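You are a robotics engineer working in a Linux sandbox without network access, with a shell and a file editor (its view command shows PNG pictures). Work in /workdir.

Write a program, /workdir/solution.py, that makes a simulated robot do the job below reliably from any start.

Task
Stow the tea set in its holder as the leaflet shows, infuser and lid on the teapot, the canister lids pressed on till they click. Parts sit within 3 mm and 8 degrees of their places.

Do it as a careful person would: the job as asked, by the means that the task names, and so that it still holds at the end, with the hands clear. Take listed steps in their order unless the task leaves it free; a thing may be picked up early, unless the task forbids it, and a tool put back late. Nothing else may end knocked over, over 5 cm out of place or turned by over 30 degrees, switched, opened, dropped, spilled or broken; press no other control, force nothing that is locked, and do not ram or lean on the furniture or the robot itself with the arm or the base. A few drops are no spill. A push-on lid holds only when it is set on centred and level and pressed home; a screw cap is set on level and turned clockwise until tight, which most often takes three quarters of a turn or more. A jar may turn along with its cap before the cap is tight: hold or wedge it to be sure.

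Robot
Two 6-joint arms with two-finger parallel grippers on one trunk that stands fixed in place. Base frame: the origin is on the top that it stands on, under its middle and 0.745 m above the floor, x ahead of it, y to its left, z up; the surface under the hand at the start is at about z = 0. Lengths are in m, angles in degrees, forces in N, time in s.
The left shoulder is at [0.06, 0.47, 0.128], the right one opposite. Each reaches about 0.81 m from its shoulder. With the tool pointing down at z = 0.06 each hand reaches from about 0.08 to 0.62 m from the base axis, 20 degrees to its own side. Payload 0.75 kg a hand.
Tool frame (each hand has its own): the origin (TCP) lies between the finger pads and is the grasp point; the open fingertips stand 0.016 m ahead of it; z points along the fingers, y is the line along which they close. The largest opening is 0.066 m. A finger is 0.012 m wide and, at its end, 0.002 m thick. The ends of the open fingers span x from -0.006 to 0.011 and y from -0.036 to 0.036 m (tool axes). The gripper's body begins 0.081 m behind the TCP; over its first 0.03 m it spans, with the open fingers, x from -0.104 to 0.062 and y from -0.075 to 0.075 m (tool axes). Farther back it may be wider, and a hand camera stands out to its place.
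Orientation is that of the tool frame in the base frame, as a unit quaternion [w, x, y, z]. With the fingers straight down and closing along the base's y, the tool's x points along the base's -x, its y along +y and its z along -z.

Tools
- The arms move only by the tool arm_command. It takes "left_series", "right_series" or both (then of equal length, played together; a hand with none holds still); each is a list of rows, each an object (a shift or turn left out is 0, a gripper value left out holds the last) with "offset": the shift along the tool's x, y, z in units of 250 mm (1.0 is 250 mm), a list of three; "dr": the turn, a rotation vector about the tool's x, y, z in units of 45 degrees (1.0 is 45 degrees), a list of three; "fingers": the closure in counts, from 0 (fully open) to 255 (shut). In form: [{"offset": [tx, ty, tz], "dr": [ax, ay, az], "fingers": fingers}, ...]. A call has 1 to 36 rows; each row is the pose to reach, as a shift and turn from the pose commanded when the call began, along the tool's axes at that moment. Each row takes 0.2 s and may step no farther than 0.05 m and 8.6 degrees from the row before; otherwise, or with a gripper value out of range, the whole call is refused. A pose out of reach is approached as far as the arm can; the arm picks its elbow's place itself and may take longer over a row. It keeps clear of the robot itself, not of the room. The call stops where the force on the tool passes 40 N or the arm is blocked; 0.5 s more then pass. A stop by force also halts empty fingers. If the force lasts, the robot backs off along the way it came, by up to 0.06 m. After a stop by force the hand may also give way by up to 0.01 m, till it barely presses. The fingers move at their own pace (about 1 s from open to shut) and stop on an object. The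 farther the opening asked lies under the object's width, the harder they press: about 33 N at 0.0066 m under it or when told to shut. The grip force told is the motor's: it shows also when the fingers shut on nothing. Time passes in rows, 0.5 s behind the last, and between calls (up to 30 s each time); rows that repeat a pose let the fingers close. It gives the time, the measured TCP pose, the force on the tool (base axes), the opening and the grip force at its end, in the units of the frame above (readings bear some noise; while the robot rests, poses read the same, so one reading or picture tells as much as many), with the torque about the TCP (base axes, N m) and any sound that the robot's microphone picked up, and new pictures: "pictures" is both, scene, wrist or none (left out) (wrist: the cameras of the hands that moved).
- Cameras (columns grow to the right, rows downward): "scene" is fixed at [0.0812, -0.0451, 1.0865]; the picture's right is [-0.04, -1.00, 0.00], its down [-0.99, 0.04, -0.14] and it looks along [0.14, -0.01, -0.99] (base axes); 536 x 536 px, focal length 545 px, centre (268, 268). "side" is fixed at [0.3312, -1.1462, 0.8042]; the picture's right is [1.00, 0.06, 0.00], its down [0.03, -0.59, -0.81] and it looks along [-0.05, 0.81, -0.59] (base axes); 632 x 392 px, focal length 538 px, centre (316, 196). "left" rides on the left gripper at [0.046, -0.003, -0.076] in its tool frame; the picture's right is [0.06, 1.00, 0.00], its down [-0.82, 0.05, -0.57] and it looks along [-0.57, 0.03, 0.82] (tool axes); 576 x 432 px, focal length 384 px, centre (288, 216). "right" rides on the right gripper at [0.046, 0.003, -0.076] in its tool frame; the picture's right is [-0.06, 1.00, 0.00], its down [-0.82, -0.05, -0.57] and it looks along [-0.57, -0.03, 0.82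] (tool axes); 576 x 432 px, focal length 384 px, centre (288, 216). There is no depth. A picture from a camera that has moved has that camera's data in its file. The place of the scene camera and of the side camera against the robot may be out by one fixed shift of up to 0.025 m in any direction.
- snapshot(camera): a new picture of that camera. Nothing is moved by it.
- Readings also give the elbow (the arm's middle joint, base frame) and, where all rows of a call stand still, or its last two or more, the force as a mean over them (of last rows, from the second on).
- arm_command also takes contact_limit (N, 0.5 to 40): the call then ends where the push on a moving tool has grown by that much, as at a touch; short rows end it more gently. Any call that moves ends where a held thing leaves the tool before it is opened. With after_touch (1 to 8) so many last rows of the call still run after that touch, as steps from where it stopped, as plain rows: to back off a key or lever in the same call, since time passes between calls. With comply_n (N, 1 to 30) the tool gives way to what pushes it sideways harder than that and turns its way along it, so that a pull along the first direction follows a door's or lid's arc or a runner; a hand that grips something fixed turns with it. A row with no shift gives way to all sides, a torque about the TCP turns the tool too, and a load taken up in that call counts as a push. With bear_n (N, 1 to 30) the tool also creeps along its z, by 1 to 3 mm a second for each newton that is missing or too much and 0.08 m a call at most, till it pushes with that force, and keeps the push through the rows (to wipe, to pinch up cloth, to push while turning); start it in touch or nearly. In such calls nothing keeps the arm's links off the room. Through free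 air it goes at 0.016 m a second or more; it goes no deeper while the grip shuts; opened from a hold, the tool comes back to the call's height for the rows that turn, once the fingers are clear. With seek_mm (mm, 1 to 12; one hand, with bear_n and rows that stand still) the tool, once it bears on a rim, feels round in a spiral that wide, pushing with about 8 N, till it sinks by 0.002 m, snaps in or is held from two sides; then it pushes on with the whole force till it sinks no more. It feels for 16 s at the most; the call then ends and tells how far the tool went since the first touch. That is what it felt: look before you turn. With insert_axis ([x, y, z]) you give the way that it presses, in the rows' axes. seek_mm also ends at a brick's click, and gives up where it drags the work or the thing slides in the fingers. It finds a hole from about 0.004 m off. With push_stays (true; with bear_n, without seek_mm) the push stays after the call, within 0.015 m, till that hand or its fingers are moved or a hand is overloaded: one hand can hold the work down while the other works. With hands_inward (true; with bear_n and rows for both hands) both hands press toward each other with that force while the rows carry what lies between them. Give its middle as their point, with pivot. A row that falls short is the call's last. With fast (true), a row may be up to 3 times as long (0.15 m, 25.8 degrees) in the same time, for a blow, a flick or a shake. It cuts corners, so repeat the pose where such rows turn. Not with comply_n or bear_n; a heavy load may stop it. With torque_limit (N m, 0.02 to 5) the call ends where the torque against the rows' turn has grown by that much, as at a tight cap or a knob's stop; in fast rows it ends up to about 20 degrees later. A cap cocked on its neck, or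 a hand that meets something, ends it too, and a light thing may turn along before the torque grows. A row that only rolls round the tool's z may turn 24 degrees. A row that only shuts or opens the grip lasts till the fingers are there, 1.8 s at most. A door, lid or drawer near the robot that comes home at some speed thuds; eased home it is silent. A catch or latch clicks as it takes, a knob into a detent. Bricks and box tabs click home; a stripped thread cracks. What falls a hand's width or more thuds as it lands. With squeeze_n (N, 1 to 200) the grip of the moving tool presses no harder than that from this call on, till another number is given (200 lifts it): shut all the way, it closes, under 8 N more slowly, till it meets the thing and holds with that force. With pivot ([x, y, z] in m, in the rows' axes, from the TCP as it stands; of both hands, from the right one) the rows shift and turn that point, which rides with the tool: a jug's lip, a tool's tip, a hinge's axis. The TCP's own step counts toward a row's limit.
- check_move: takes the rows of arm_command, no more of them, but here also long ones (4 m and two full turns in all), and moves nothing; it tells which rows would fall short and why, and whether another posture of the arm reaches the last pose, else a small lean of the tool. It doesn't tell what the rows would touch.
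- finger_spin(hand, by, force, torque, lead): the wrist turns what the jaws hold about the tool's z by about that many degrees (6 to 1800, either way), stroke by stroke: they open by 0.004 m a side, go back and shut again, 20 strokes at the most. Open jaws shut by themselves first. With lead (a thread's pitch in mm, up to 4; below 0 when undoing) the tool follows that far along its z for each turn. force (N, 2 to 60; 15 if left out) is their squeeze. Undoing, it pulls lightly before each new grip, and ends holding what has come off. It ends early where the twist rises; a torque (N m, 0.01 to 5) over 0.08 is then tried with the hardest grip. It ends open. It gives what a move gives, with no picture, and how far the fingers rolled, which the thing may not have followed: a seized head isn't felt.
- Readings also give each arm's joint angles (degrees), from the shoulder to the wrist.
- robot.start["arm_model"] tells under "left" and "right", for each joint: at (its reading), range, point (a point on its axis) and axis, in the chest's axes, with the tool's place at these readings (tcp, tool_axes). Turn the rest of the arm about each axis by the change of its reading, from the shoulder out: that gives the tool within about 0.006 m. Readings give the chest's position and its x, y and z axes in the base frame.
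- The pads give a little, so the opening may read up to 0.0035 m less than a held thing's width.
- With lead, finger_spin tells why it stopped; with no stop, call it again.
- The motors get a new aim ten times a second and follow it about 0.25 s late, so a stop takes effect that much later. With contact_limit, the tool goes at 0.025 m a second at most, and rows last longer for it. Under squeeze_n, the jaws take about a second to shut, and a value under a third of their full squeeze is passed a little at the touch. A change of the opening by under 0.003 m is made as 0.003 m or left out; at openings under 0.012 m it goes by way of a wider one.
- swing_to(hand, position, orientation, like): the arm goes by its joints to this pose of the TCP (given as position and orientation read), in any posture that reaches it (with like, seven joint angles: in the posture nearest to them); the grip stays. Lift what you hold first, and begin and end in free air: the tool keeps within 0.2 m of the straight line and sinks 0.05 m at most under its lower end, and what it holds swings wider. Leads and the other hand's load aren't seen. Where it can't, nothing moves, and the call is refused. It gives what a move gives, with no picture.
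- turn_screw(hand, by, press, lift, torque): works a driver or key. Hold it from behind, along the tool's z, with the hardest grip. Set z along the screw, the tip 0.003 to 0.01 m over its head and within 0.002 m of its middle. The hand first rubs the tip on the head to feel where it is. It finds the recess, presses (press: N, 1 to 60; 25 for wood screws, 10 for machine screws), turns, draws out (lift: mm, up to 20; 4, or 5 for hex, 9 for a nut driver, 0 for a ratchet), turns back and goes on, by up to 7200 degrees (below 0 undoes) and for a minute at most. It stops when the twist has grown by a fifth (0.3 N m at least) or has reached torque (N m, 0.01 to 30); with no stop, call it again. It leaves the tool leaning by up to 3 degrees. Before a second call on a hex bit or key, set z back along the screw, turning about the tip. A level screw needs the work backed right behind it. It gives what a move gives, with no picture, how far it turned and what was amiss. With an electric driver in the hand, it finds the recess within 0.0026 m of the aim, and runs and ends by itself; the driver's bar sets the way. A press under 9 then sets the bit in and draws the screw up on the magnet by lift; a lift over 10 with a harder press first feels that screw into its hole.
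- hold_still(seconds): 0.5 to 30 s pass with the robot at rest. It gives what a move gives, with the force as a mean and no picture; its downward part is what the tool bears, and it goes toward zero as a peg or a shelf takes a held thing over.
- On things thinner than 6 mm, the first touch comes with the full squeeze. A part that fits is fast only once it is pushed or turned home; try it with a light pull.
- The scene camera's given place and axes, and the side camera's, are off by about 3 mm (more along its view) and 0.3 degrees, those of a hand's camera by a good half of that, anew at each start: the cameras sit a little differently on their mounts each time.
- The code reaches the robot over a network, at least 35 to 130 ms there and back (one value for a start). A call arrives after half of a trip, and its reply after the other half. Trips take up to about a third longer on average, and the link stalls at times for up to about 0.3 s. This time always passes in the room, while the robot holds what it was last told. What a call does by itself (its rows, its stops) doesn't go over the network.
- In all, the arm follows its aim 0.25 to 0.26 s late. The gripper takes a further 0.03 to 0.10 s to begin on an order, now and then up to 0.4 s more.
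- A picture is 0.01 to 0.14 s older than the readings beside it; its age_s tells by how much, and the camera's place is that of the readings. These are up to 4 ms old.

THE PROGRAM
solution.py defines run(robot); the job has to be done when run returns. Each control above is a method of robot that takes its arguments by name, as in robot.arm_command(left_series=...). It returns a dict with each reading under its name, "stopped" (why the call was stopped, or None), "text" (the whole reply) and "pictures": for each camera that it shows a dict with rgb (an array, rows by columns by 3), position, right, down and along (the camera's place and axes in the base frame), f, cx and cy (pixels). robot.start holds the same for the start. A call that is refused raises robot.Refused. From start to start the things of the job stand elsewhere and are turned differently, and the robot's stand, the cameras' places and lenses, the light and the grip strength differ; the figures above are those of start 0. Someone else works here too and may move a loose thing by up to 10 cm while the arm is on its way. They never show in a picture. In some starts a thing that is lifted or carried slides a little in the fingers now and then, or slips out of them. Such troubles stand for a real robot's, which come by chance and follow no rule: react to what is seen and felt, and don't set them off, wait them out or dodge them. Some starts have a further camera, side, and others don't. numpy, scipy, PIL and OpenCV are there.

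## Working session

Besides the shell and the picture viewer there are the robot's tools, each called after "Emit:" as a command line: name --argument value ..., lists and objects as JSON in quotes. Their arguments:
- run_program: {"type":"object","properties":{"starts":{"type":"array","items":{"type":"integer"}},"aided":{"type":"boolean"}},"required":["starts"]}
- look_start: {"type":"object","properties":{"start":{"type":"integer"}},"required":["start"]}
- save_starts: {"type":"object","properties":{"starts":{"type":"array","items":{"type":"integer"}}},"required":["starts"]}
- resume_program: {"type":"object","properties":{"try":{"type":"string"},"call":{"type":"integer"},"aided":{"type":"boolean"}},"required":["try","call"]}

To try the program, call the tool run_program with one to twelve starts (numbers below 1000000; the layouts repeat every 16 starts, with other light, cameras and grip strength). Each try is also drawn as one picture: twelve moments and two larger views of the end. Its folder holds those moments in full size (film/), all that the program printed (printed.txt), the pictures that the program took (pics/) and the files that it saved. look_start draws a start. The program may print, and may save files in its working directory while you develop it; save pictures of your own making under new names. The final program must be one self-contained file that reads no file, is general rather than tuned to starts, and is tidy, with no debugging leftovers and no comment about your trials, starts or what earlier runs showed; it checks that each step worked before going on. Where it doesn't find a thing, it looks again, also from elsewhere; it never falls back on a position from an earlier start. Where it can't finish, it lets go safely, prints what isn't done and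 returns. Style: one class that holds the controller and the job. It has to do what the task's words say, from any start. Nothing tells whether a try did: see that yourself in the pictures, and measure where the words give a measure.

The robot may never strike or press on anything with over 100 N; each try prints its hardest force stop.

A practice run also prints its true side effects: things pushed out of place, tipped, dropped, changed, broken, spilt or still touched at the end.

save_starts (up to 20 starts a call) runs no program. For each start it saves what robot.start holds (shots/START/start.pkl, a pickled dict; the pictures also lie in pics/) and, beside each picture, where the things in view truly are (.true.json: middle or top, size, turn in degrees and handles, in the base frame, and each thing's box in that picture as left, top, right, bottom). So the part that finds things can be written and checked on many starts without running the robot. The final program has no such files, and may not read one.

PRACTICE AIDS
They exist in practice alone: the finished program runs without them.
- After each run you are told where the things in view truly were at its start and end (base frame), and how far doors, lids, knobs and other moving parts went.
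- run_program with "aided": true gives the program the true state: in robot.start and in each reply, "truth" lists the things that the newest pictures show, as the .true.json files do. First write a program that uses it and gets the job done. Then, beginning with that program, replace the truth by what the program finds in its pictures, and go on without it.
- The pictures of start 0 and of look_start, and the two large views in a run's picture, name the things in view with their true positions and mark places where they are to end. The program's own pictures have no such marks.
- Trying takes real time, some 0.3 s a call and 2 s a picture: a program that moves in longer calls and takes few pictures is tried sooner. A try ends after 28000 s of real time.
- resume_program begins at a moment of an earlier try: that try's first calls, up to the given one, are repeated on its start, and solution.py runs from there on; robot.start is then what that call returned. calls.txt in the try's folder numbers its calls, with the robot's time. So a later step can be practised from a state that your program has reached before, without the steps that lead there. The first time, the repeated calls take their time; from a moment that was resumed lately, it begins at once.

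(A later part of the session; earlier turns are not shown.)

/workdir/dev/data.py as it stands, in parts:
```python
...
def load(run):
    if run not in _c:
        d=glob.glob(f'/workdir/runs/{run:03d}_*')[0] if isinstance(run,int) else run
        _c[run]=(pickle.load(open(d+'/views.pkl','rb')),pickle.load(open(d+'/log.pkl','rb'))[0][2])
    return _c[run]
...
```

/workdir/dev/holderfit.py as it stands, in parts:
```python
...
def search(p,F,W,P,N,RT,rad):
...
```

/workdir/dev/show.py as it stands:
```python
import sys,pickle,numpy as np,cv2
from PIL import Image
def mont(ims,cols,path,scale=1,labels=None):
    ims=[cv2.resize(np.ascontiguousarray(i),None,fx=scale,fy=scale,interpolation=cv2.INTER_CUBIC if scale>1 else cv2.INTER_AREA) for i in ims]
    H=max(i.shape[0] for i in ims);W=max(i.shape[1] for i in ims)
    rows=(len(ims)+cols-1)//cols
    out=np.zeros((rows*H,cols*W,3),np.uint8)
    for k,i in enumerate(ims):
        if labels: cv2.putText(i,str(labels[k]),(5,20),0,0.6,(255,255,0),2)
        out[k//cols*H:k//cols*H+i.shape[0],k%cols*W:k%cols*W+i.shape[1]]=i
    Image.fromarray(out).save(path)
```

```bash
cd /workdir; cat src/h_handling.py
```

```text
    # --------------------------------------------------------------------------------- planning

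    def effort(self, arm, room, poses, opening):
        """How awkward the worst of the poses is for the arm; infinite where it cannot take one."""
        postures = [true_joints(arm.hand, pose, arm.error) for pose in poses]
        if not all(map(in_range, postures)):
            return np.inf
        gap = min(hand_clearance(room, arm.hand, pose, joints, opening) for pose, joints in zip(poses, postures))
        _, _, elbow, forearm, pitch, roll = postures[0] / DEG
        elbow = min(elbow, min(joints[2] for joints in postures) / DEG + 10)
        return (np.inf if gap < 1.5 * MM else (max(0.014 - gap, 0) / 0.004) ** 2 + (roll / 100) ** 2 + (forearm / 50) ** 2
                + (max(55 - elbow, 0) / 18) ** 2 + (max(40 - pitch, 0) / 12) ** 2)

    def beneath(self, pose):
        """The placed things that a thing with this pose rests on."""
        return [thing for thing in self.things if thing.place and apart(thing.pose, pose) < 0.012]

    def plan(self, thing, start, goal, depth):
        """The easiest grip with which one hand takes the thing from the start to the goal."""
        kind = KINDS[thing.kind]
        rooms = [self.room(thing, *self.beneath(pose)) for pose in (start, goal)]
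        best = Record(effort=np.inf)
        for lean, arm in itertools.product(LEANS + STEEP_LEANS * bool(tilt_of(start) > 20 * DEG), self.arms.values()):
            effort = (lean / 14) ** 2
            if effort >= best.effort:
                continue
            grips = [grip_on(kind, turn * DEG, lean * DEG) for turn in kind.turns or range(0, 360, 15)]
            taking = np.array([self.effort(arm, rooms[0], [start @ grip, start @ look_at(kind, grip)], wide(kind))
                               for grip in grips])
            if effort + taking.min() >= best.effort:
                continue
            leaving = np.array([self.effort(arm, rooms[1], [goal @ grip, raised(goal @ grip, depth + HOVER),
                                                            goal @ look_at(kind, grip)], loose(kind)) for grip in grips])
            first, last = (np.argmin(taking + leaving),) * 2 if kind.turns else (taking.argmin(), leaving.argmin())
            effort += taking[first] + leaving[last]
            if effort < best.effort:
                best = Record(effort=effort, arm=arm, grip=grips[first], goal=goal @ grips[last] @ inv(grips[first]), aside=False)
        return best

    def free_spots(self, thing, near):
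        """Upright poses on the table with room all round for the thing, the best first."""
        kind, room = KINDS[thing.kind], self.room(thing)
        spots = np.array([(x, y, 0) for x in np.arange(0.1, 0.5, 0.015) for y in np.arange(-0.42, 0.43, 0.015)])
        gaps = clearance(room, spots + 0.005 * UP) - norm(kind.shape.hull[:, :2], axis=1).max()
        cost = norm(spots - near * (1, 1, 0), axis=1) / 0.1 + (np.maximum(0.04 - gaps, 0) / 0.015) ** 2
        cost[gaps < 0.008] = np.inf
        while np.isfinite(cost.min()):
            spot = spots[cost.argmin()]
            cost[norm(spots - spot, axis=1) < 0.05] = np.inf
            yield from (standing(*spot, turn * DEG) for turn in (range(0, 360, 60) if kind.turns else (0,)))

    def route(self, thing, name):
        """The plan that takes the thing to its place, or first to a spot from which that is easier."""
        seat, depth = self.seat_of(name), PLACES[name].depth
        best = self.plan(thing, thing.pose, seat, depth) if tilt_of(thing.pose) < 20 * DEG else Record(effort=np.inf)
        detour = 4
        for spot in itertools.islice(self.free_spots(thing, np.array([0.17, 0, 0])), 30):
            if best.effort < 2 * detour:
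                break
            onward = self.plan(thing, spot, seat, depth)
            if onward.effort + detour < best.effort:
                plan = self.plan(thing, thing.pose, spot, 0)
                plan.effort, plan.aside = plan.effort + onward.effort + detour, True
                best = min(best, plan, key=lambda plan: plan.effort)
        if not np.isfinite(best.effort):
            raise Setback(f"no hand can take the {thing.kind} to its place")
        return best

    def seat_of(self, name):
        spot = PLACES[name]
        return (self.thing_at(spot.on).pose if spot.on else self.holder) @ spot.pose

    def thing_at(self, name):
        return next((thing for thing in self.things if thing.place == name), None)

    # --------------------------------------------------------------------------------- handling

    def fit_thing(self, view, thing, guess, spread, pivot=None):
        kind = KINDS[thing.kind]
        fit = fit_edges(view, kind.shape, guess, spread if kind.turns else (*spread[:5], 0), pivot, reach=5, restarts=12)
        self.trace("thing", view, kind.shape, fit, guess)
        fit.support *= fit.seen >= 25
        return fit

    def see_thing(self, view, thing, spread):
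        """The thing's pose as it appears from here, or None."""
        fit = self.fit_thing(view, thing, thing.pose, spread)
        return fit.pose if fit.support > 0.42 else None

    def see_again(self, arm, thing, leeway):
        """Looks at a loose thing and takes over its pose; where it has gone, it is forgotten."""
        view, kind = self.look(arm), KINDS[thing.kind]
        on_table = tilt_of(thing.pose) < 3 * DEG and thing.pose[2, 3] < 0.006
        tilt = 0.4 if on_table else leeway
        pose = self.see_thing(view, thing, (leeway, leeway, leeway / (3 if on_table else 1), tilt, tilt, leeway))
        if pose is not None and thing.kind == "pitcher" and leeway > 3:
            pose = fit_any_turn(view, thing.kind, pose, (1, 1, 0.5, 0.2, 0.2)).pose
        if pose is None or on_table and kind.shape in (CANISTER, CANISTER_LID) and is_gold(view, kind, pose) != (kind.colour == "gold"):
            self.forget(thing)
            self.take_stock(view)
            raise Setback(f"the {thing.kind} is not where it was")
        change, thing.pose = inv(thing.pose) @ pose, pose
        if norm(vector_of(change[:3, :3])) > 15 * DEG:
            raise Setback(f"the {thing.kind} is turned otherwise than it seemed")
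        return view

    def pick(self, arm, thing, grip):
        """Looks at the thing from close by, grips it and lifts it."""
        kind = KINDS[thing.kind]
        self.travel(arm, thing.pose @ look_at(kind, grip), FULL_OPENING)
        self.see_again(arm, thing, 6)
        above = backed_off(kind, grip, 0.012)
        self.glide(arm, thing.pose @ above, opening=wide(kind))
        self.see_again(arm, thing, 2)
        self.steer(arm, PAD, carried(thing.pose @ above, PAD), MM)
        for stage in (between(above, grip, min(0.019 / norm((grip - above)[:3, 3]), 0.8)), grip):
            self.glide(arm, thing.pose @ stage, stride=0.012)
            if (inv(thing.pose @ stage) @ self.tool(arm))[2, 3] < -0.006:
                self.glide(arm, thing.pose @ look_at(kind, grip))
                raise Setback(f"the fingers met something on their way to the {thing.kind}")
        self.set_fingers(arm, 0)
        self.trace("gripped", arm, thing, grip)
        if abs(arm.width - kind.width) > 0.0065:
            self.set_fingers(arm, wide(kind))
            self.glide(arm, thing.pose @ look_at(kind, grip))
            raise Setback(f"the fingers missed the {thing.kind}")
        arm.held, arm.grip = thing, inv(self.tool(arm)) @ thing.pose
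        arm.grip[1, 3] -= carried(arm.grip, (0, 0, kind.tip))[1]
        self.glide(arm, raised(self.tool(arm), 0.025 if thing.pose[2, 3] < 0.006 else 0.045))

    def steer(self, arm, points, targets, tolerance):
        """Rolls the forearm till a point of the tool is abreast of its target; the waist is too coarse for that.

        With a second point, the wrist rolls as well.
        """
        points, targets = np.atleast_2d(points, targets)
        rolls = DEG * np.eye(6)[[3, 5][:len(points)]]
        for round_ in range(9):
            across = about_z(arm.joints[0])[:, 1]
            here, *beside = (carried(true_tool(arm.hand, arm.joints + roll, arm.error), points) @ across for roll in (0, *rolls))
            miss, effect = targets @ across - here, (beside - here).T
            self.trace("steer", arm, points, targets)
            if abs(miss).max() < tolerance * (1 + round_ / 5):
                return
            if abs(miss.mean()) > 3.5 * MM or abs(effect[0, 0]) < MM:
                self.glide(arm, frame(miss.mean() * across) @ self.tool(arm))
            else:
                self.drive(arm, [arm.joints + 0.7 * np.clip(np.linalg.lstsq(effect, miss, rcond=0.05)[0], -3, 3) @ rolls])

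    def lower(self, arm, point, *targets):
        """Takes a point of the tool to the targets within the arm's upright plane, so that it stays abreast."""
        tool, across = self.tool(arm), about_z(arm.joints[0])[:, 1]
        shifts = [target - carried(tool, point) for target in targets]
        self.glide(arm, *[frame(shift - across * (shift @ across)) @ tool for shift in shifts], stride=0.006)

    def see_held(self, arm, view):
        """Measures how the thing sits in the fingers, where it may have slid or swung."""
        thing, pad = arm.held, carried(view.tool, PAD)
        best = self.fit_thing(view, thing, view.tool @ arm.grip, (2, 2, 2, 3, 3, 2), pad)
        if best.support < 0.66:
            for swung in DEG * np.array([0, 10, -10, 20, -20, 32, -32, 45, -45]):
                guess = twisted(view.tool @ arm.grip, np.r_[0, 0, 0, swung * view.tool[:3, 1]], pad)
                fit = self.fit_thing(view, thing, guess, (4, 4, 5, 5, 5, 4), pad)
                best = fit if fit.support > best.support + 0.05 else best
        if best.support < 0.45:
            raise Setback(f"the {thing.kind} does not sit in the fingers as it did")
        thing.pose, arm.grip = best.pose, inv(view.tool) @ best.pose

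    def sight(self, arm, seat, here):
        """Measures the held thing again, and gives the seat as this arm sees it, else as it last did."""
        view = self.look(arm)
        self.see_held(arm, view)
        fit = self.see_holder(view, (2, 2, 1.2, 0.25, 0.25, 0.35))
        self.trace("holder", view, fit, seat)
        return fit.pose @ inv(self.holder) @ seat if fit else here

    def insert(self, arm, seat, depth):
        """Lines the held thing up over its seat and lowers it in. Gives the seat as this arm sees it."""
        def sink(*levels):
            self.lower(arm, arm.grip[:3, 3], *[here[:3, 3] + level * UP for level in levels])
            self.trace("lowered", arm, here, levels[-1])
            return (inv(here) @ self.tool(arm) @ arm.grip)[2, 3]

        kind, here = KINDS[arm.held.kind], seat
        marks = [(x, 0, 0) for x in {-kind.aft, kind.aft}]
        self.travel(arm, raised(seat, depth + HOVER) @ inv(arm.grip))
        for _ in range(4):
            here = self.sight(arm, seat, here)
            tool = here @ inv(arm.grip)
            joints = true_joints(arm.hand, tool, arm.error)
            if hand_clearance(self.room(*self.beneath(seat)), arm.hand, tool, joints, loose(kind)) < -1.5 * MM:
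                raise Setback(f"the {arm.held.kind} has slid too far in the fingers")
            self.glide(arm, raised(here, depth + 0.007) @ inv(arm.grip), stride=0.008)
            here = self.sight(arm, seat, here)
            self.steer(arm, carried(arm.grip, marks), carried(here, marks), 0.35 * MM)
            entered = sink(depth + 0.002, depth - 0.005) < depth - 0.002 or sink(depth - 0.008) < depth - 0.002
            if entered and sink(-0.002) < 0.003:
                return here
            self.glide(arm, raised(self.tool(arm), depth + HOVER - (inv(here) @ self.tool(arm) @ arm.grip)[2, 3]))
        raise Setback(f"the {arm.held.kind} does not go into its place")

    def press(self, arm, point, target, depths):
        """Bears down by steps till the click is heard, then takes the load off."""
        for depth in depths:
            if not self.clicked:
                self.lower(arm, point, target - depth * MM * UP)
                self.trace("pressed", arm, depth)
        self.drive(arm, [arm.joints], afresh=True)

    def release(self, arm):
        thing, kind, grip = arm.held, KINDS[arm.held.kind], inv(arm.grip)
        thing.pose, arm.held = self.tool(arm) @ arm.grip, None
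        self.set_fingers(arm, loose(kind))
        self.glide(arm, thing.pose @ backed_off(kind, grip, 0.008), stride=0.012)
        self.glide(arm, thing.pose @ look_at(kind, grip), opening=FULL_OPENING)

    def set_down(self, arm, spot):
        """Stands the held thing on the table."""
        thing = arm.held
        self.travel(arm, raised(spot, HOVER) @ inv(arm.grip))
        self.see_held(arm, self.look(arm))
        self.glide(arm, raised(spot, 0.007) @ inv(arm.grip), stride=0.008)
        self.lower(arm, arm.grip[:3, 3], spot[:3, 3] - 0.002 * UP)
        self.release(arm)
        thing.pose = standing(*thing.pose[:2, 3], 0, yaw_of(thing.pose))
        self.see_again(arm, thing, 3)

    def check_seated(self, arm, thing, name):
        """Looks at a thing that was just let go. It counts as placed only where it sits right."""
        view, seat = self.look(arm), self.seat_of(name)
        fit = self.see_holder(view, (2, 2, 1.2, 0.25, 0.25, 0.35))
        self.trace("holder", view, fit, seat)
        pose = self.see_thing(view, thing, (2, 2, 2.5, 2.5, 2.5, 3))
        if pose is None:
            self.forget(thing)
            raise Setback(f"the {thing.kind} did not stay in its place")
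        thing.pose = self.holder @ inv(fit.pose) @ pose if fit else pose
        miss = inv(seat) @ thing.pose
        self.trace("seated", name, miss)
        if (norm(miss[:2, 3]) > 0.003 or miss[2, 3] > 0.003 or tilt_of(miss) > 5.5 * DEG
                or KINDS[thing.kind].turns and abs(yaw_of(miss)) > 5.5 * DEG):
            raise Setback(f"the {thing.kind} does not sit right")
        thing.pose = standing(*thing.pose[:2, 3], seat[2, 3], yaw_of(thing.pose))

    def put(self, arm, name, seat):
        """Puts the held thing in its place; a canister's lid is pressed on."""
        thing, self.clicked = arm.held, False
        snaps = KINDS[thing.kind].shape is CANISTER_LID
        here = self.insert(arm, seat, PLACES[name].depth)
        if snaps:
            self.press(arm, arm.grip[:3, 3], here[:3, 3], (4, 6, 8))
        grip = inv(arm.grip)
        self.release(arm)
        self.check_seated(arm, thing, name)
        if snaps and not self.clicked:
            top = carried(here, CANISTER_LID.height * UP)
            self.glide(arm, frame(top + 0.01 * UP - (here @ grip)[:3, :3] @ FINGERTIP, (here @ grip)[:3, :3]), opening=0)
            self.set_fingers(arm, 0)
            self.steer(arm, FINGERTIP, top, MM)
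            self.press(arm, FINGERTIP, top, (3, 6, 9, 12, 15))
            self.glide(arm, here @ look_at(KINDS[thing.kind], grip), opening=FULL_OPENING)
            if not self.clicked:
                raise Setback(f"the {thing.kind} did not click")
        thing.place = name
```

```bash
cd /workdir; cat src/i_job.py src/z_run.py; cat dev/build.py dev/devcls.py dev/x_all.py dev/sb.sh dev/seated.py; ls dev runs | head -150
```

```text
    # -------------------------------------------------------------------------------------- job

    def find(self, kind):
        """A loose thing of this kind; if none is known, the cameras search the table."""
        for height in (0.2, 0.25, 0.16):
            if not self.loose_things(kind):
                for thing in [thing for thing in self.loose_things() if thing.kind in self.surplus()]:
                    self.last_seen[kind] = thing.pose[:3, 3]
                    self.forget(thing)
            views = self.sweep(height, self.last_seen.get(kind))
            while not self.loose_things(kind) and (view := next(views, None)):
                self.take_stock(view)
        if not self.loose_things(kind):
            raise Lost(f"the {kind} is nowhere to be seen")
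        return max(self.loose_things(kind), key=lambda thing: thing.pose[1, 3])

    def recover(self):
        """After a setback: gets the arms in step, stands down what is still held and lifts the hands."""
        for arm in self.arms.values():
            if not arm.in_step:
                self.get_in_step(arm)
            if arm.held:
                self.set_fingers(arm, 0)
                arm.held.pose = self.tool(arm) @ arm.grip
                if arm.width < 0.4 * KINDS[arm.held.kind].width:
                    self.forget(arm.held)
                    arm.held = None
            if not arm.parked:
                self.glide(arm, raised(self.tool(arm), np.clip(0.13 - self.tool(arm)[2, 3], 0.005, 0.06)))
            if arm.held:
                self.set_down(arm, self.spot_for_held(arm))

    def spot_for_held(self, arm):
        kind, room, grip = KINDS[arm.held.kind], self.room(), inv(arm.grip)
        for spot in self.free_spots(arm.held, SHOULDER[arm.hand] * (0, 0.5, 0) + (0.25, 0, 0)):
            turned = [spot @ standing(0, 0, 0, turn * DEG) for turn in range(0, 360, 20)]
            efforts = [self.effort(arm, room, [pose @ grip, pose @ look_at(kind, grip)], loose(kind)) for pose in turned]
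            if min(efforts) < 6:
                return turned[np.argmin(efforts)]
        raise Setback(f"there is no room to set the {arm.held.kind} down")

    def stow(self, name):
        """Takes one part to its place, by way of a spot on the table where need be."""
        for _ in range(3):
            thing = self.find(PLACES[name].kind)
            plan = self.route(thing, name)
            self.trace("plan", name, thing, plan)
            self.pick(plan.arm, thing, plan.grip)
            if not plan.aside:
                return self.put(plan.arm, name, plan.goal)
            self.set_down(plan.arm, plan.goal)
        raise Setback(f"the {name} gets no nearer to its place")

    def withdraw(self):
        for arm in self.arms.values():
            self.park(arm)

    def persist(self, step, *what):
        """Does a step, and after a setback recovers and tries again. Tells whether the step is done."""
        for _ in range(10):
            try:
                if self.trouble:
                    self.recover()
                self.trouble = None
                step(*what)
                return True
            except (Setback, self.robot.Refused) as setback:
                self.trace("setback", setback)
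                self.trouble = setback
                if isinstance(setback, Lost):
                    break
        print(f"Gave up a step: {self.trouble}.")
        return False

    def run(self):
        if self.persist(self.get_bearings):
            self.persist(self.survey)
            for name, spot in PLACES.items():
                if not spot.on or self.thing_at(spot.on):
                    self.persist(self.stow, name)
        self.persist(self.withdraw)
        undone = [name for name in PLACES if not self.thing_at(name)]
        print(f"Not done: {', '.join(undone)}." if undone else "The tea set is stowed.")

    def trace(self, *what):
        pass


def run(robot):
    TeaSetStower(robot).run()
import sys,glob
parts=[open(f).read() for f in sorted(glob.glob('/workdir/src/[a-y]_*.py'))]
extra=[open(f'/workdir/dev/{n}.py').read() for n in sys.argv[1:]]
open('/workdir/solution.py','w').write(''.join(parts)+('\n'.join(extra) if extra else open('/workdir/src/z_run.py').read()))

import pickle, time, traceback, os
from PIL import Image
np.set_printoptions(linewidth=200, suppress=True, precision=2)
def say(*a):
    with open('dbg.txt', 'a') as f: print(*a, file=f)
def d6(T, point=(0,0,0)): return np.r_[(carried(T, point) - point) * 1e3, vector_of(T[:3, :3]) / DEG].round(2)
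class Spy:
    def __init__(s, robot): s.r = robot; s.start = robot.start; s.Refused = robot.Refused; s.log = [('start', {}, robot.start)]; s.truth = robot.start.get('truth'); s.t = 0; s.n = 0
    def __getattr__(s, name):
        def call(**kw):
            r = getattr(s.r, name)(**kw); s.n += 1; s.t = r.get('time', s.t)
            s.log.append((name, kw, {k: v for k, v in r.items() if k != 'pictures'}))
            if r.get('truth') is not None: s.truth = r['truth']
            s.last = r
            extra = [l for l in r['text'].split('\n') if not l.startswith(('time', 'left_', 'right_', 'chest', 'left joints allow', 'right joints allow', 'stops so far')) and l.strip()]
            if name != 'snapshot' and extra: say('   #', s.n, name, ' | '.join(extra)[:400])
            return r
        return call
def draw(view,shape,pose,im=None,col=(255,0,0)):
    if im is None:
        im=np.clip((view.rgb/255.)**0.7*290,0,255).astype(np.uint8).copy(); im[(view.hidden>0)&(np.indices(view.hidden.shape).sum(0)%7==0)]=(120,0,120)
    px,n,_=outline_in(view,shape,pose,pose[:3,3]); s=in_sight(view,px)
    for p,ok in zip(px,s):
        if ok: cv2.circle(im,tuple(np.round((p-0.5)*16).astype(int)),14,col,-1,cv2.LINE_AA,4)
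    return im
NAMES = {'clay teapot': 'teapot', 'tea infuser': 'infuser', 'tea pitcher': 'pitcher', 'black tea canister': 'black canister', 'gold tea canister': 'gold canister', 'pair of tea tongs': 'tongs'}
class Dev(TeaSetStower):
    def __init__(s, robot):
        s.views = {}; super().__init__(Spy(robot)); os.makedirs('dv', exist_ok=True)
    def look(s, arm):
        v = super().look(arm); v.n = s.robot.n; v.hand = arm.hand; v.width = arm.width; v.raw = s.robot.last['pictures'][arm.hand]['rgb']; v.im = None
        s.views[v.n] = dict(pose=v.pose, tool=v.tool, width=v.width, rgb=v.raw, hand=arm.hand, held=arm.held and arm.held.kind, grip=arm.grip, holder=s.holder, leaflet=s.leaflet, truth=s.robot.truth, things=[(t.kind,t.pose,t.place) for t in s.things])
        return v
    def keep(s, v): Image.fromarray(v.im).save(f'dv/{v.n:04d}.jpg', quality=88)
    def trace(s, what, *a):
        pre = f'{s.robot.n:4d} {s.robot.t:6.1f}'
        if what == 'thing':
            v, shape, fit, guess = a; v.im = draw(v, shape, fit.pose, v.im); s.keep(v)
            say(pre, 'thing sup %.2f n %d' % (fit.support, fit.seen), d6(inv(guess) @ fit.pose), 'tilt %.1f' % (tilt_of(fit.pose) / DEG))
        elif what == 'holder':
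            v, fit, seat = a
            if fit:
                m = Record(**{**vars(v), 'hidden': v.hidden.copy()}); s.hide_things(m, s.things)
                v.im = draw(m, holder_shape([t.place for t in s.things if t.place]), fit.pose, v.im, (0, 255, 0)); s.keep(v)
                say(pre, 'holder sup %.2f n %d' % (fit.support, fit.seen), d6(inv(s.holder) @ fit.pose, carried(inv(s.holder), seat[:3, 3])))
            else: say(pre, 'holder None')
        elif what == 'steer':
            arm, pts, tg = a; say(pre, 'steer', ((carried(s.tool(arm), pts) - tg) @ about_z(arm.joints[0])).ravel() * 1e3)
        elif what == 'gripped':
            arm, thing, grip = a; say(pre, 'gripped', thing.kind, 'w %.1f' % (arm.width * 1e3), d6(inv(thing.pose @ grip) @ s.tool(arm)))
        elif what == 'lowered':
            arm, here, level = a; T = s.tool(arm) @ arm.grip; say(pre, 'lowered to %.1f' % (level * 1e3), np.r_[(T - here)[:3, 3] @ about_z(arm.joints[0]) * 1e3, vector_of(T[:3, :3] @ here[:3, :3].T) @ about_z(arm.joints[0]) / DEG], 'F', s.robot.last[arm.hand + '_force'], 'w %.1f' % (arm.width * 1e3))
        elif what == 'stock':
            v, new = a; im = None
            for t in s.loose_things(): im = draw(v, KINDS[t.kind].shape, t.pose, im)
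            if im is not None: v.im = im; s.keep(v)
            s.views[v.n]['sweep'] = True
            say(pre, 'stock', v.hand, [(t.kind, *(t.pose[:2, 3] * 1e3).round().astype(int).tolist(), round(t.evidence)) for t in new], 'missing', sum(s.missing().values()))
        elif what == 'plan':
            name, t, p = a; say(pre, '===== PLAN', name, t.pose[:3, 3] * 1e3, p.arm.hand, 'effort %.1f lean %.0f' % (p.effort, np.arccos(-p.grip[2, 2]) / DEG), 'ASIDE %s' % p.goal[:2, 3] if p.aside else '', 'cpu %.0f' % time.process_time())
        elif what == 'seated': say(pre, 'SEATED', a[0], d6(a[1]), 'tilt %.1f' % (tilt_of(a[1]) / DEG))
        elif what == 'pressed': say(pre, 'pressed', a[1], 'F', s.robot.last[a[0].hand + '_force'])
        elif what == 'setback': say(pre, 'SETBACK', a[0])
        else: say(pre, what, *a)
    def get_bearings(s):
        super().get_bearings()
        say('holder', s.holder[:2, 3] * 1e3, yaw_of(s.holder) / DEG, 'leaflet', s.leaflet[:2, 3], s.leaflet_half)
        for arm in s.arms.values(): say(arm.hand, len(arm.sights), arm.error[:6] / DEG, arm.error[12:15] * 1e3, 'fr', arm.friction / DEG)
    def from_truth(s):
        s.things = []
        for t in s.robot.truth:
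            if 'holder' in t['name']: s.holder = standing(*t['centre'][:2], 0, (t['yaw'] + 90) * DEG); continue
            k = NAMES.get(t['name'], t['name']); pose = standing(*t['centre'][:2], 0, t['yaw'] * DEG if KINDS[k].turns else 0)
            s.things.append(Record(kind=k, pose=pose, place=None))
        s.leaflet, s.leaflet_half = standing(0.51, s.holder[1, 3]), 0.25
        s.left_wall = max(NEAREST_LEFT_WALL, max(t.pose[1, 3] for t in s.things) + 0.135)
    def save(s):
        pickle.dump(s.robot.log, open('log.pkl', 'wb')); pickle.dump(s.views, open('views.pkl', 'wb'))

def run(robot):
    s = Dev(robot)
    try: s.run()
    except Exception: say(traceback.format_exc()); print(traceback.format_exc())
    finally: s.save()
for d in /workdir/runs/$1*; do echo "== ${d##*/}"; grep -E "SETBACK|#|Trace" $d/dbg.txt | grep -v "heard: snap$" | cut -c1-${2:-190} | awk '{k=$0; sub(/^ *[0-9#]+ +[0-9.]+ /,"",k); k=substr(k,1,45); c[k]++; if(c[k]<=2) print}' ; done
import sys,re,glob,numpy as np,collections
np.set_printoptions(linewidth=200,suppress=True,precision=1)
D=collections.defaultdict(list)
for pat in sys.argv[1:]:
  for f in glob.glob(f'/workdir/runs/{pat}*/dbg.txt'):
    for l in open(f):
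        m=re.search(r'SEATED ([a-z ]+?) ?\d? \[(.*)\] tilt (.*)',l)
        if m: v=np.array(m[2].split(),float); D[m[1]].append([np.hypot(v[0],v[1]),v[2],float(m[3]),v[5]])
for k,v in D.items():
    v=np.array(v); print('%-16s'%k,len(v),'xy max %.1f'%v[:,0].max(),'z %.1f..%.1f mean %.1f'%(v[:,1].min(),v[:,1].max(),v[:,1].mean()),'tilt max %.1f'%v[:,2].max(),'yaw',v[:,3] if k in('teapot','pitcher','tongs') else '')
dev:
an1.py
an2.py
an3.py
an4.py
an5.py
an6.py
base.py
build.py
cal4.py
core.py
data.py
det.py
devcls.py
errm.py
errm2.py
errm3.py
fing.py
fitshape.py
fr.py
geo.py
holderfit.py
kin.py
leaf.py
mv.py
refine.py
sb.sh
seated.py
show.py
shp.py
t1.py
t10.py
t11.py
t12.py
t13.py
t14.py
t15.py
t16.py
t17.py
t18.py
t19.py
t2.py
t20.py
t21.py
t22.py
t23.py
t24.py
t25.py
t26.py
t3.py
t4.py
t5.py
t6.py
t7.py
t8.py
t9.py
tongs_views.pkl
x_all.py
x_appr.py
x_fric.py
x_lid.py
x_show.py
x_sweep.py

runs:
002_start0
003_start0
003_start5
003_start7
004_start13
005_start8
006_start13
007_start13
008_start13
009_start13
010_start13
011_start13
012_start13
013_start13
014_start13
015_start13
016_start13
017_start12
017_start9
018_start12
018_start9
019_start13
020_start0
020_start1
020_start2
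020_start3
020_start4
020_start5
021_start10
021_start11
021_start12
021_start14
021_start6
021_start7
021_start8
021_start9
```

```bash
cd /workdir; bash dev/sb.sh 021 200; ls runs/021_start11; cat runs/021_start11/printed.txt | head -40
```

```text
== 021_start10
 103  193.0 SETBACK the teapot lid is not where it was
 192  347.2 SETBACK the black lid is not where it was
   # 309 arm_command right hand out of reach, approached as far as the arm can: row 4 (row 4: the arm would meet the robot's body; short by 0.004 m and 0.0 degrees)
 309  530.2 SETBACK the right arm was stopped: out of reach
   # 316 arm_command right hand out of reach, approached as far as the arm can: row 4 (row 4: the arm would meet the robot's body; short by 0.006 m and 0.0 degrees)
 316  538.0 SETBACK the right arm was stopped: out of reach
== 021_start11
 108  223.0 SETBACK the teapot is not where it was
 151  308.7 SETBACK the infuser is not where it was
== 021_start12
 167  305.7 SETBACK the right arm finds no clear way
 208  378.2 SETBACK the left arm finds no clear way
 209  379.4 SETBACK the left arm cannot reach that far
 210  380.2 SETBACK the left arm cannot reach that far
== 021_start14
== 021_start6
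 279  487.8 SETBACK the aroma cup is not where it was
== 021_start7
== 021_start8
  62  117.7 SETBACK the teapot has slid too far in the fingers
 224  372.7 SETBACK the right arm cannot reach that far
 437  696.8 SETBACK the tasting cup does not sit right
== 021_start9
 451  743.9 SETBACK the tongs does not sit right
calls.txt
dbg.txt
dv
film
film.png
log.pkl
pics
printed.txt
solution.py
views.pkl
The tea set is stowed.
```

```bash
cd /workdir; grep -E "stock|SETBACK|PLAN" runs/021_start11/dbg.txt | cut -c1-220 | head -120
```

```text
  37   67.8 stock right [('tasting cup', 416, -370, 75), ('tasting cup', 379, -155, 68), ('aroma cup', 262, -276, 48), ('aroma cup', 485, -183, 43)] missing 13
  39   71.1 stock right [('black canister', 195, -54, 81), ('black lid', 230, -155, 71), ('gold lid', 187, -270, 59)] missing 10
  41   75.2 stock right [] missing 10
  43   81.2 stock right [('pitcher', 109, -135, 87)] missing 9
  45   85.5 stock right [('gold canister', 182, 117, 73)] missing 8
  48   93.2 stock left [('teapot', 478, 374, 94), ('tasting cup', 211, 573, 69), ('infuser', 204, 476, 59), ('aroma cup', 202, 377, 56), ('aroma cup', 329, 418, 54)] missing 3
  50   99.1 stock left [] missing 3
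  52  102.5 stock left [('tongs', 72, 154, 116), ('tasting cup', 106, 296, 60)] missing 1
  54  107.3 stock left [] missing 1
  56  111.8 stock left [] missing 1
  59  118.2 stock right [] missing 1
  61  120.9 stock right [] missing 1
  63  124.3 stock right [] missing 1
  65  128.7 stock right [] missing 1
  68  137.0 stock left [] missing 1
  70  140.2 stock left [] missing 1
  72  144.8 stock left [] missing 1
  74  147.5 stock left [] missing 1
  77  156.3 stock right [] missing 1
  79  162.0 stock right [] missing 1
  81  165.0 stock right [] missing 1
  84  172.3 stock left [] missing 1
  86  176.0 stock left [] missing 1
  88  179.1 stock left [] missing 1
  90  181.9 stock left [] missing 1
  92  185.8 stock left [] missing 1
  94  191.2 stock left [] missing 2
  97  197.9 stock right [] missing 2
  99  201.2 stock right [] missing 2
 101  206.0 stock right [] missing 2
 103  211.8 stock right [('infuser', 249, -852, 32)] missing 1
 103  211.8 ===== PLAN teapot [479.22 373.09  -0.44] left effort 1.1 lean 0  cpu 26
 108  223.0 stock left [] missing 2
 108  223.0 SETBACK the teapot is not where it was
 111  229.6 stock left [('infuser', 204, 475, 46), ('teapot lid', 316, 586, 46)] missing 2
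 113  232.8 stock left [] missing 1
 115  237.1 stock left [] missing 1
 117  240.2 stock left [] missing 1
 119  244.1 stock left [] missing 1
 121  249.8 stock left [] missing 1
 123  253.6 stock left [] missing 1
 125  258.2 stock left [] missing 1
 127  261.2 stock left [('teapot', 552, 366, 96)] missing 0
 127  261.2 ===== PLAN teapot [551.94 365.55  -0.33] left effort 1.4 lean 10  cpu 32
 148  299.0 ===== PLAN infuser [ 248.57 -851.92    1.67] right effort 4.0 lean 0 ASIDE [0.16 0.02] cpu 34
 151  308.7 stock right [] missing 1
 151  308.7 SETBACK the infuser is not where it was
 154  315.1 stock right [] missing 1
 156  318.0 stock right [] missing 1
 158  320.7 stock right [] missing 1
 160  323.9 stock right [] missing 1
 162  326.4 stock right [] missing 1
 164  330.3 stock right [] missing 1
 166  334.5 stock right [] missing 1
 168  338.8 stock right [] missing 1
 170  343.6 stock right [] missing 1
 172  348.2 stock right [('black lid', 231, -154, 58)] missing 1
 174  355.2 stock right [] missing 1
 176  358.9 stock right [] missing 1
 178  363.5 stock right [] missing 1
 180  366.7 stock right [] missing 1
 182  371.2 stock right [] missing 1
 184  374.5 stock right [] missing 1
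 186  379.8 stock right [] missing 1
 188  384.7 stock right [] missing 1
 190  387.6 stock right [] missing 1
 192  392.6 stock right [] missing 1
 194  397.4 stock right [] missing 1
 196  401.5 stock right [] missing 1
 198  405.3 stock right [] missing 1
 200  409.9 stock right [] missing 1
 202  413.8 stock right [] missing 1
 204  416.8 stock right [] missing 1
 206  419.7 stock right [] missing 1
 208  424.1 stock right [] missing 1
 210  426.8 stock right [] missing 1
 213  434.7 stock left [] missing 1
 215  440.0 stock left [] missing 1
 217  443.8 stock left [] missing 0
 217  443.8 ===== PLAN infuser [204.54 474.89   0.35] left effort 0.5 lean 10  cpu 54
 237  475.9 ===== PLAN teapot lid [316.6  586.84  -0.29] left effort 0.0 lean 0  cpu 55
 257  506.4 ===== PLAN pitcher [ 109.25 -134.61    0.01] right effort 7.9 lean 32  cpu 56
 279  550.8 ===== PLAN black canister [194.99 -53.91  -0.06] left effort 0.1 lean 0  cpu 57
 305  595.8 ===== PLAN gold canister [181.52 115.71  -0.14] right effort 1.7 lean 18  cpu 59
 328  635.2 ===== PLAN black lid [ 228.98 -154.41    0.47] left effort 2.7 lean 18  cpu 60
 352  677.3 ===== PLAN gold lid [ 186.63 -268.67    0.31] right effort 2.6 lean 18  cpu 61
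 384  730.6 ===== PLAN aroma cup 0 [329.79 417.92   0.05] left effort 0.1 lean 0  cpu 62
 407  765.2 ===== PLAN aroma cup 1 [201.52 376.05   0.19] left effort 0.1 lean 0  cpu 63
 425  792.3 ===== PLAN aroma cup 2 [ 482.88 -183.46    0.09] right effort 3.7 lean 25  cpu 64
 446  827.8 ===== PLAN aroma cup 3 [ 262.4  -275.26   -0.03] right effort 0.7 lean 10  cpu 65
 470  861.8 ===== PLAN tasting cup 0 [211.49 571.55  -0.03] left effort 0.0 lean 0  cpu 66
 491  896.2 ===== PLAN tasting cup 1 [106.35 294.28   0.13] left effort 0.1 lean 0  cpu 67
 514  929.3 ===== PLAN tasting cup 2 [ 377.88 -153.87    0.5 ] right effort 2.0 lean 18  cpu 68
 535  964.8 ===== PLAN tasting cup 3 [ 417.11 -369.78    0.59] right effort 0.3 lean 0  cpu 69
 556  996.9 ===== PLAN tongs [ 72.07 153.84  -0.41] left effort 12.7 lean 10  cpu 72
```

```bash
cd /workdir; cat dev/mv.py dev/data.py; python dev/mv.py 021_start11:48 021_start11:94 021_start11:103 021_start11:111 021_start11:113 021_start11:166 021_start11:168 021_start11:170 021_start11:217
```

```text
import sys
from PIL import Image,ImageDraw
fs=sys.argv[1:]; cols=min(3,len(fs)); W=Image.new('RGB',(576*cols,432*((len(fs)+cols-1)//cols)))
for i,f in enumerate(fs):
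    r,n=f.split(':'); import glob
    im=Image.open(glob.glob(f'/workdir/runs/{r}/dv/{int(n):04d}.jpg')[0]); ImageDraw.Draw(im).text((4,4),f,fill=(255,255,0)); W.paste(im,((i%cols)*576,(i//cols)*432))
W.save('/workdir/v/a.png')
from refine import *
from show import mont
import glob
_c={}
def load(run):
    if run not in _c:
        d=glob.glob(f'/workdir/runs/{run:03d}_*')[0] if isinstance(run,int) else run
        _c[run]=(pickle.load(open(d+'/views.pkl','rb')),pickle.load(open(d+'/log.pkl','rb'))[0][2])
    return _c[run]
def view(run,n,mask=True):
    V,st=load(run); d=V[n]; p=st['pictures'][d['hand']]
    v=make_view(dict(rgb=d['rgb'],f=p['f'],cx=p['cx'],cy=p['cy']),d['pose']); v.tool=d['tool']; v.d=d; v.width=d['width']
    if mask:
        for part in (FINGER_BLADE,FINGER_BASE):
            for pts in on_fingers(part,d['width']): hide(v,carried(v.tool,pts),4)
    return v
def rect(v,P,xr=(-36,36),zr=(-6,66),res=10,axis=None):
    eye=carried(inv(P),v.pose[:3,3]); d=unit(eye[:2]); side=np.array([-d[1],d[0],0]) if axis is None else np.array(axis,float)
    xs=np.arange(xr[0],xr[1],1/res)+0.5/res; zs=np.arange(zr[1],zr[0],-1/res)-0.5/res
    pts=(xs[None,:,None]*side+zs[:,None,None]*UP)*MM
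    uv=project(v,carried(P,pts)); im=cv2.remap(v.rgb,(uv-0.5).astype(np.float32),None,cv2.INTER_CUBIC)
    lo,hi=np.percentile(im,[1,99.8]); im=np.clip((im-lo)/(hi-lo),0,1)**0.7*255; im=im.astype(np.uint8).copy()
    for x in range(-100,101,5):
        for z in range(-10,71,5):
            p=(int((x-xr[0])*res),int((zr[1]-z)*res)); cv2.circle(im,p,2 if x%10==0 and z%10==0 else 1,(255,255,0) if x and z else (0,255,0),-1)
    return im
```

View /workdir/v/a.png

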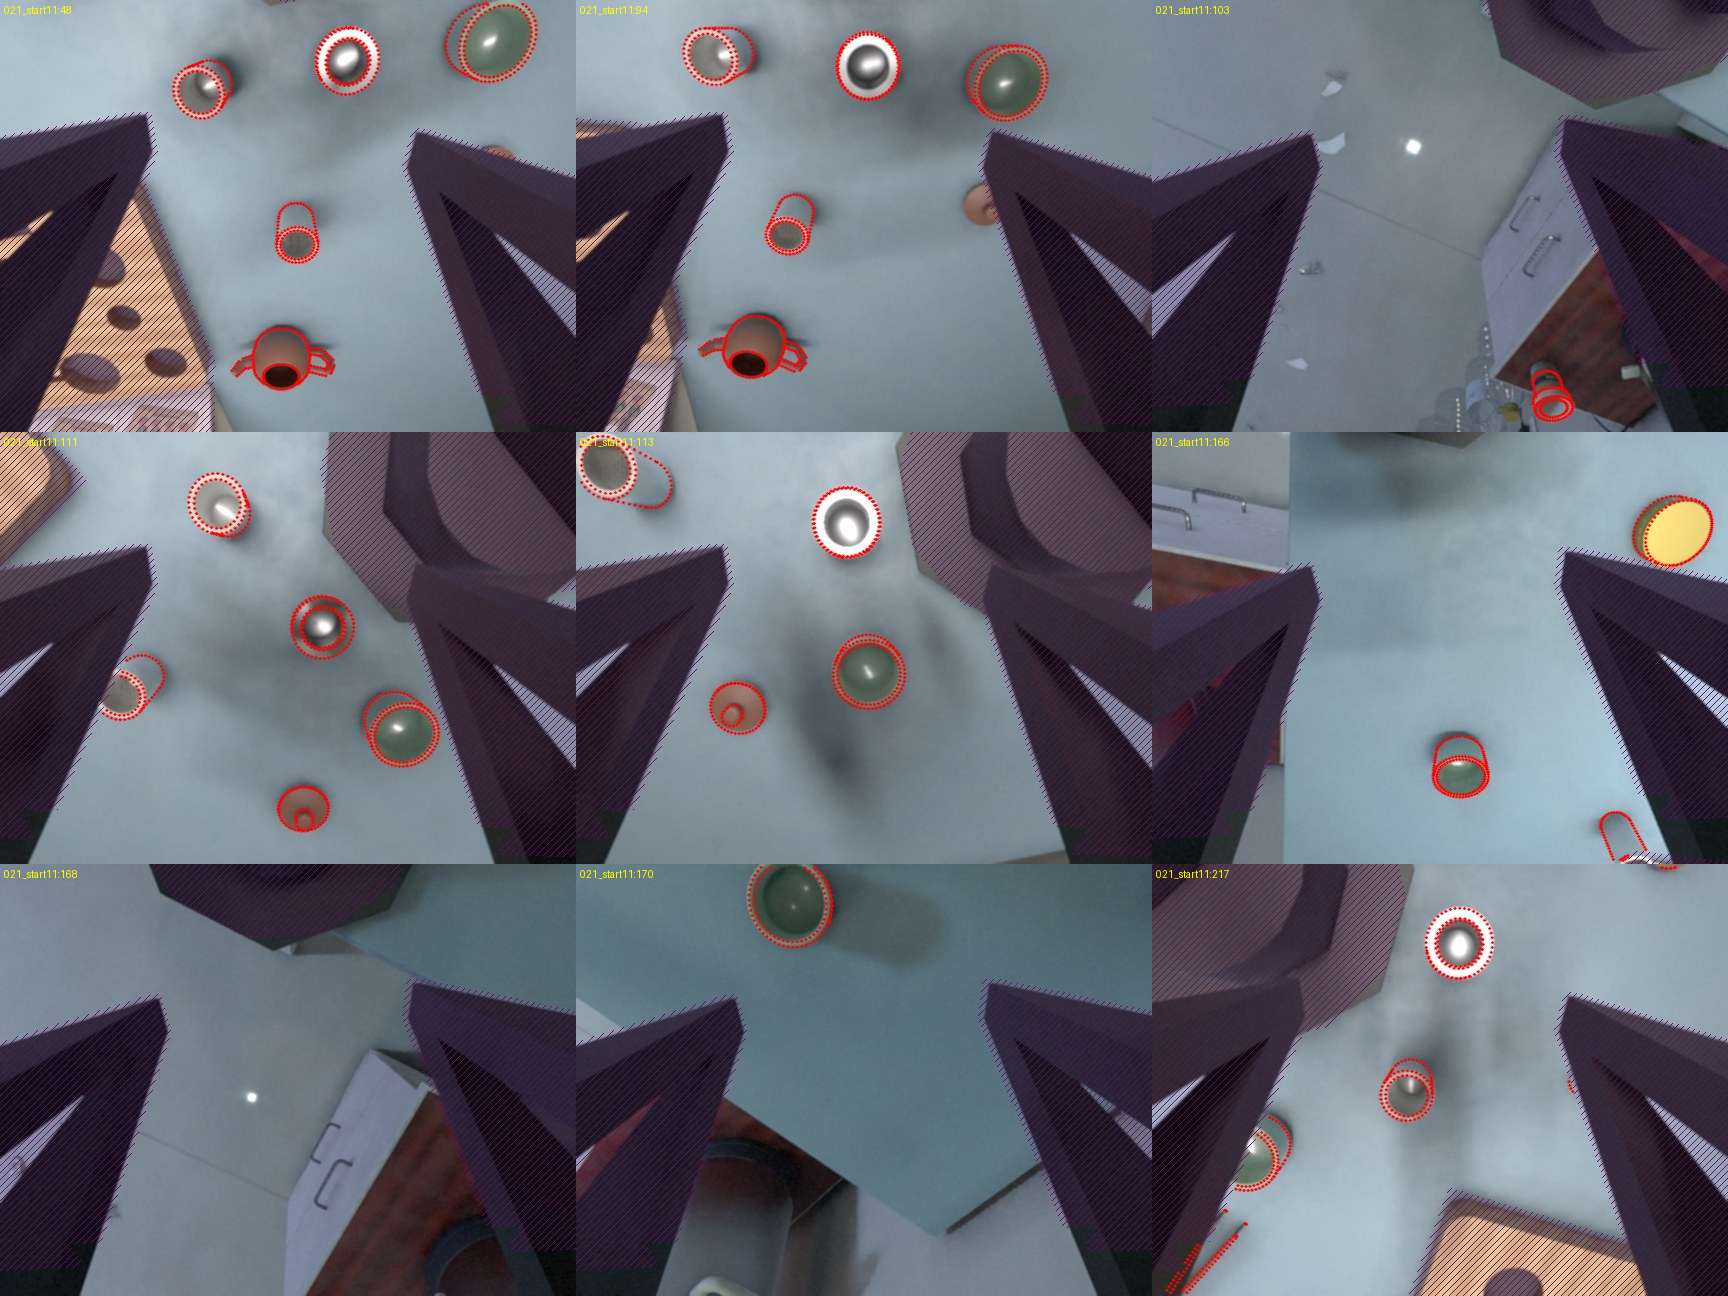

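```bash
cd /workdir; grep -l "left the tool" -r runs/*/calls.txt runs/*/dbg.txt runs/*/printed.txt; grep -h "left the tool" -r runs/*/calls.txt runs/*/dbg.txt runs/*/printed.txt | cut -c1-400 | head; python - <<'E'
import pickle,glob
for f in sorted(glob.glob('/workdir/runs/*/log.pkl')):
    try: L=pickle.load(open(f,'rb'))
    except Exception as e: print(f,e); continue
    for i,x in enumerate(L):
        r=x[-1] if isinstance(x,(tuple,list)) else x
        if isinstance(r,dict) and r.get('stopped'): print(f,i,r['stopped'][:200], r.get('time'))
E
head -20 runs/021_start11/calls.txt | cut -c1-200
```

```text
runs/014_start13/dbg.txt
runs/014_start13/printed.txt
   # 127 arm_command stopped in row 6 (right hand): the held thing left the tool; the commanded pose is now the measured one
SETBACK the right arm was stopped: stopped in row 6 (right hand): the held thing left the tool; the commanded pose is now the measured one
<run_path>.Setback: the right arm was stopped: stopped in row 6 (right hand): the held thing left the tool; the commanded pose is now the measured one
<run_path>.Setback: the right arm was stopped: stopped in row 6 (right hand): the held thing left the tool; the commanded pose is now the measured one
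/workdir/runs/002_start0/log.pkl 39 stopped in row 16 (left hand): the force on the tool passed its limit at 48 N (the readings are from after the stop); the commanded pose is now the measured one 66.5
/workdir/runs/005_start8/log.pkl 2 stopped (left hand): the force on the tool passed its limit at 40 N (the readings are from after the stop); the commanded pose is now the measured one 2.9
/workdir/runs/005_start8/log.pkl 44 stopped in row 7 (left hand): the arm was blocked (upper arm on something outside); the commanded pose is now the measured one 70.6
/workdir/runs/014_start13/log.pkl 127 stopped in row 6 (right hand): the held thing left the tool; the commanded pose is now the measured one 227.6
1 1.0 s swing_to
2 4.2 s arm_command
3 5.0 s swing_to
4 8.5 s arm_command
5 8.6 s snapshot
6 11.8 s arm_command
7 11.9 s snapshot
8 14.9 s arm_command
9 15.1 s snapshot
10 19.4 s arm_command
11 19.6 s snapshot
12 22.9 s arm_command
13 23.1 s snapshot
14 26.3 s arm_command
15 26.5 s snapshot
16 30.5 s arm_command
17 30.6 s snapshot
18 35.6 s arm_command
19 35.8 s snapshot
20 39.1 s arm_command
```

```bash
cd /workdir; grep -hE "thing sup" runs/021_*/dbg.txt | wc -l; python - <<'E'
import re,glob,numpy as np,collections
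np.set_printoptions(linewidth=200,suppress=True,precision=1)
# first see_held after each grip: change of the grip
for f in sorted(glob.glob('/workdir/runs/021_*/dbg.txt')+glob.glob('/workdir/runs/020_*/dbg.txt')):
    L=open(f).read().split('\n'); out=[]
    for i,l in enumerate(L):
        if ' gripped ' in l:
            kind=re.search(r'gripped ([a-z ]+) w',l)[1]
            for m in L[i+1:i+4]:
                k=re.search(r'thing sup ([\d.]+) n (\d+) \[(.*)\] tilt (.*)',m)
                if k:
                    v=np.array(k[3].split(),float)
                    if np.linalg.norm(v[:3])>2.5 or np.linalg.norm(v[3:])>3.5 or float(k[1])<0.6: out.append((m[:12],kind,k[1],v))
                    break
    print(f[14:27]); [print('   ',*o) for o in out]
E
```

```text
734
020_start0/db
     480  840.7  tongs 0.71 [ 2.1 -0.1  2.  -0.2 -5.3 -0.2]
020_start1/db
020_start2/db
     176  322.6  black canister 0.73 [ 0.4  0.2 -3.9  0.1 -0.3  0. ]
     363  620.0  tasting cup 0.80 [-0.5  0.9  3.   2.2  1.1 -0. ]
     675 1042.2  tongs 0.69 [ 1.3 -1.  -1.4 -3.3  3.  -0. ]
020_start3/db
020_start4/db
020_start5/db
021_start10/d
     136  246.7  pitcher 0.78 [-1.  -0.7  3.2 -0.3  0.1 -1.2]
021_start11/d
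     436  813.8  aroma cup 0.74 [ 1.5  2.4  2.1  2.7 -2.1 -0. ]
021_start12/d
021_start14/d
021_start6/db
021_start7/db
021_start8/db
     449  711.4  tasting cup 0.82 [-0.1 -1.1 -0.5 -3.   2.5  0. ]
021_start9/db
```

```bash
cd /workdir; sed -n '/^ 12[0-9]/,$p' runs/014_start13/dbg.txt | head -20 | cut -c1-220; grep -n "PLAN pitcher" -A16 runs/014_start13/dbg.txt | cut -c1-200; grep -n "PLAN pitcher" -A16 runs/019_start13/dbg.txt | cut -c1-200; grep -n "squeeze" runs/014_start13/solution.py
```

```text
 121  217.1 thing sup 0.46 n 120 [-1.19 -0.07 -0.98  0.02 -0.09  0.01] tilt 0.1
 121  217.1 steer [-0.38 -1.69  0.56  0.    0.    0.  ]
 122  218.4 steer [-1.33 -1.35 -1.03  0.    0.    0.  ]
 123  219.5 steer [-1.19  0.71 -1.58  0.    0.    0.  ]
 125  223.5 gripped pitcher w 47.4 [-2.67 -1.31 -0.96  0.07 -0.46 -0.09]
   # 127 arm_command stopped in row 6 (right hand): the held thing left the tool; the commanded pose is now the measured one
SETBACK the right arm was stopped: stopped in row 6 (right hand): the held thing left the tool; the commanded pose is now the measured one
Traceback (most recent call last):
  File "solution.py", line 1094, in run
    s.travel(arm, P @ inv(arm.grip)); s.see_held(arm, s.look(arm)); arm.parked = True
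    ~~~~~~~~^^^^^^^^^^^^^^^^^^^^^^^^
  File "solution.py", line 773, in travel
    self.drive(arm, [true_joints(arm.hand, pose, arm.error) for pose in best.poses], afresh=True, opening=opening)
    ~~~~~~~~~~^^^^^^^^^^^^^^^^^^^^^^^^^^^^^^^^^^^^^^^^^^^^^^^^^^^^^^^^^^^^^^^^^^^^^^^^^^^^^^^^^^^^^^^^^^^^^^^^^^^^
  File "solution.py", line 704, in drive
    self.play(arm, aims + aims[-1:], opening)
    ~~~~~~~~~^^^^^^^^^^^^^^^^^^^^^^^^^^^^^^^^
  File "solution.py", line 684, in play
    raise Setback(f"the {arm.hand} arm was stopped: {reply['stopped'] or 'out of reach'}")
<run_path>.Setback: the right arm was stopped: stopped in row 6 (right hand): the held thing left the tool; the commanded pose is now the measured one
67: 121  211.7 ===== PLAN pitcher [160.45  31.84  -0.49] right effort 0.8 lean 0  cpu 15
68- 124  221.1 thing sup 0.80 n 126 [ 0.59  0.69  0.53 -0.01  0.01 -0.07] tilt 0.0
69- 126  223.4 thing sup 0.76 n 125 [ 0.17  0.13  0.04  0.07 -0.   -0.25] tilt 0.1
70- 126  223.4 steer [-0.84  0.4   0.7   0.    0.    0.  ]
71- 129  229.5 gripped pitcher w 47.4 [-0.58 -1.11  0.58  0.19 -0.13 -0.11]
72- 132  236.7 thing sup 0.74 n 94 [ 0.21  0.12 -0.26  0.1  -0.02  0.25] tilt 0.2
73- 132  236.7 holder sup 0.88 n 136 [ 0.17  0.04  0.35  0.04  0.   -0.03]
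74- 134  239.0 thing sup 0.72 n 95 [ 0.01  0.02 -0.14  0.16 -0.05  0.74] tilt 0.1
75- 134  239.0 holder sup 0.85 n 101 [ 0.28 -0.21  0.15 -0.06  0.01 -0.07]
76- 134  239.0 steer [-0.06  0.34 24.27  0.    0.    0.  ]
77- 135  241.6 lowered to 13.0 [ 0.09 -0.76 11.37 -0.03  0.18  1.  ] F [0.6, 0.0, 1.6] w 47.4
78- 136  243.7 lowered to -2.0 [-0.21 -0.41 -0.32 -0.1   0.09  0.97] F [-0.5, -1.8, 5.5] w 47.4
79- 140  249.7 holder sup 0.96 n 208 [ 0.31  0.    0.03  0.03  0.01 -0.04]
80- 140  249.7 thing sup 0.75 n 126 [-0.23  0.43  0.35  0.79  0.54 -1.18] tilt 0.9
81- 140  249.7 SEATED pitcher [-0.24 -0.01  0.14  0.68  0.55 -0.26] tilt 0.9
82- 140  249.7 ===== PLAN black canister [ 126.55 -275.26   -0.59] right effort 4.1 lean 0 ASIDE [0.17 0.02] cpu 17
83- 142  254.2 thing sup 0.74 n 117 [ 0.59 -0.26  0.32 -0.07  0.01 -0.  ] tilt 0.1
```

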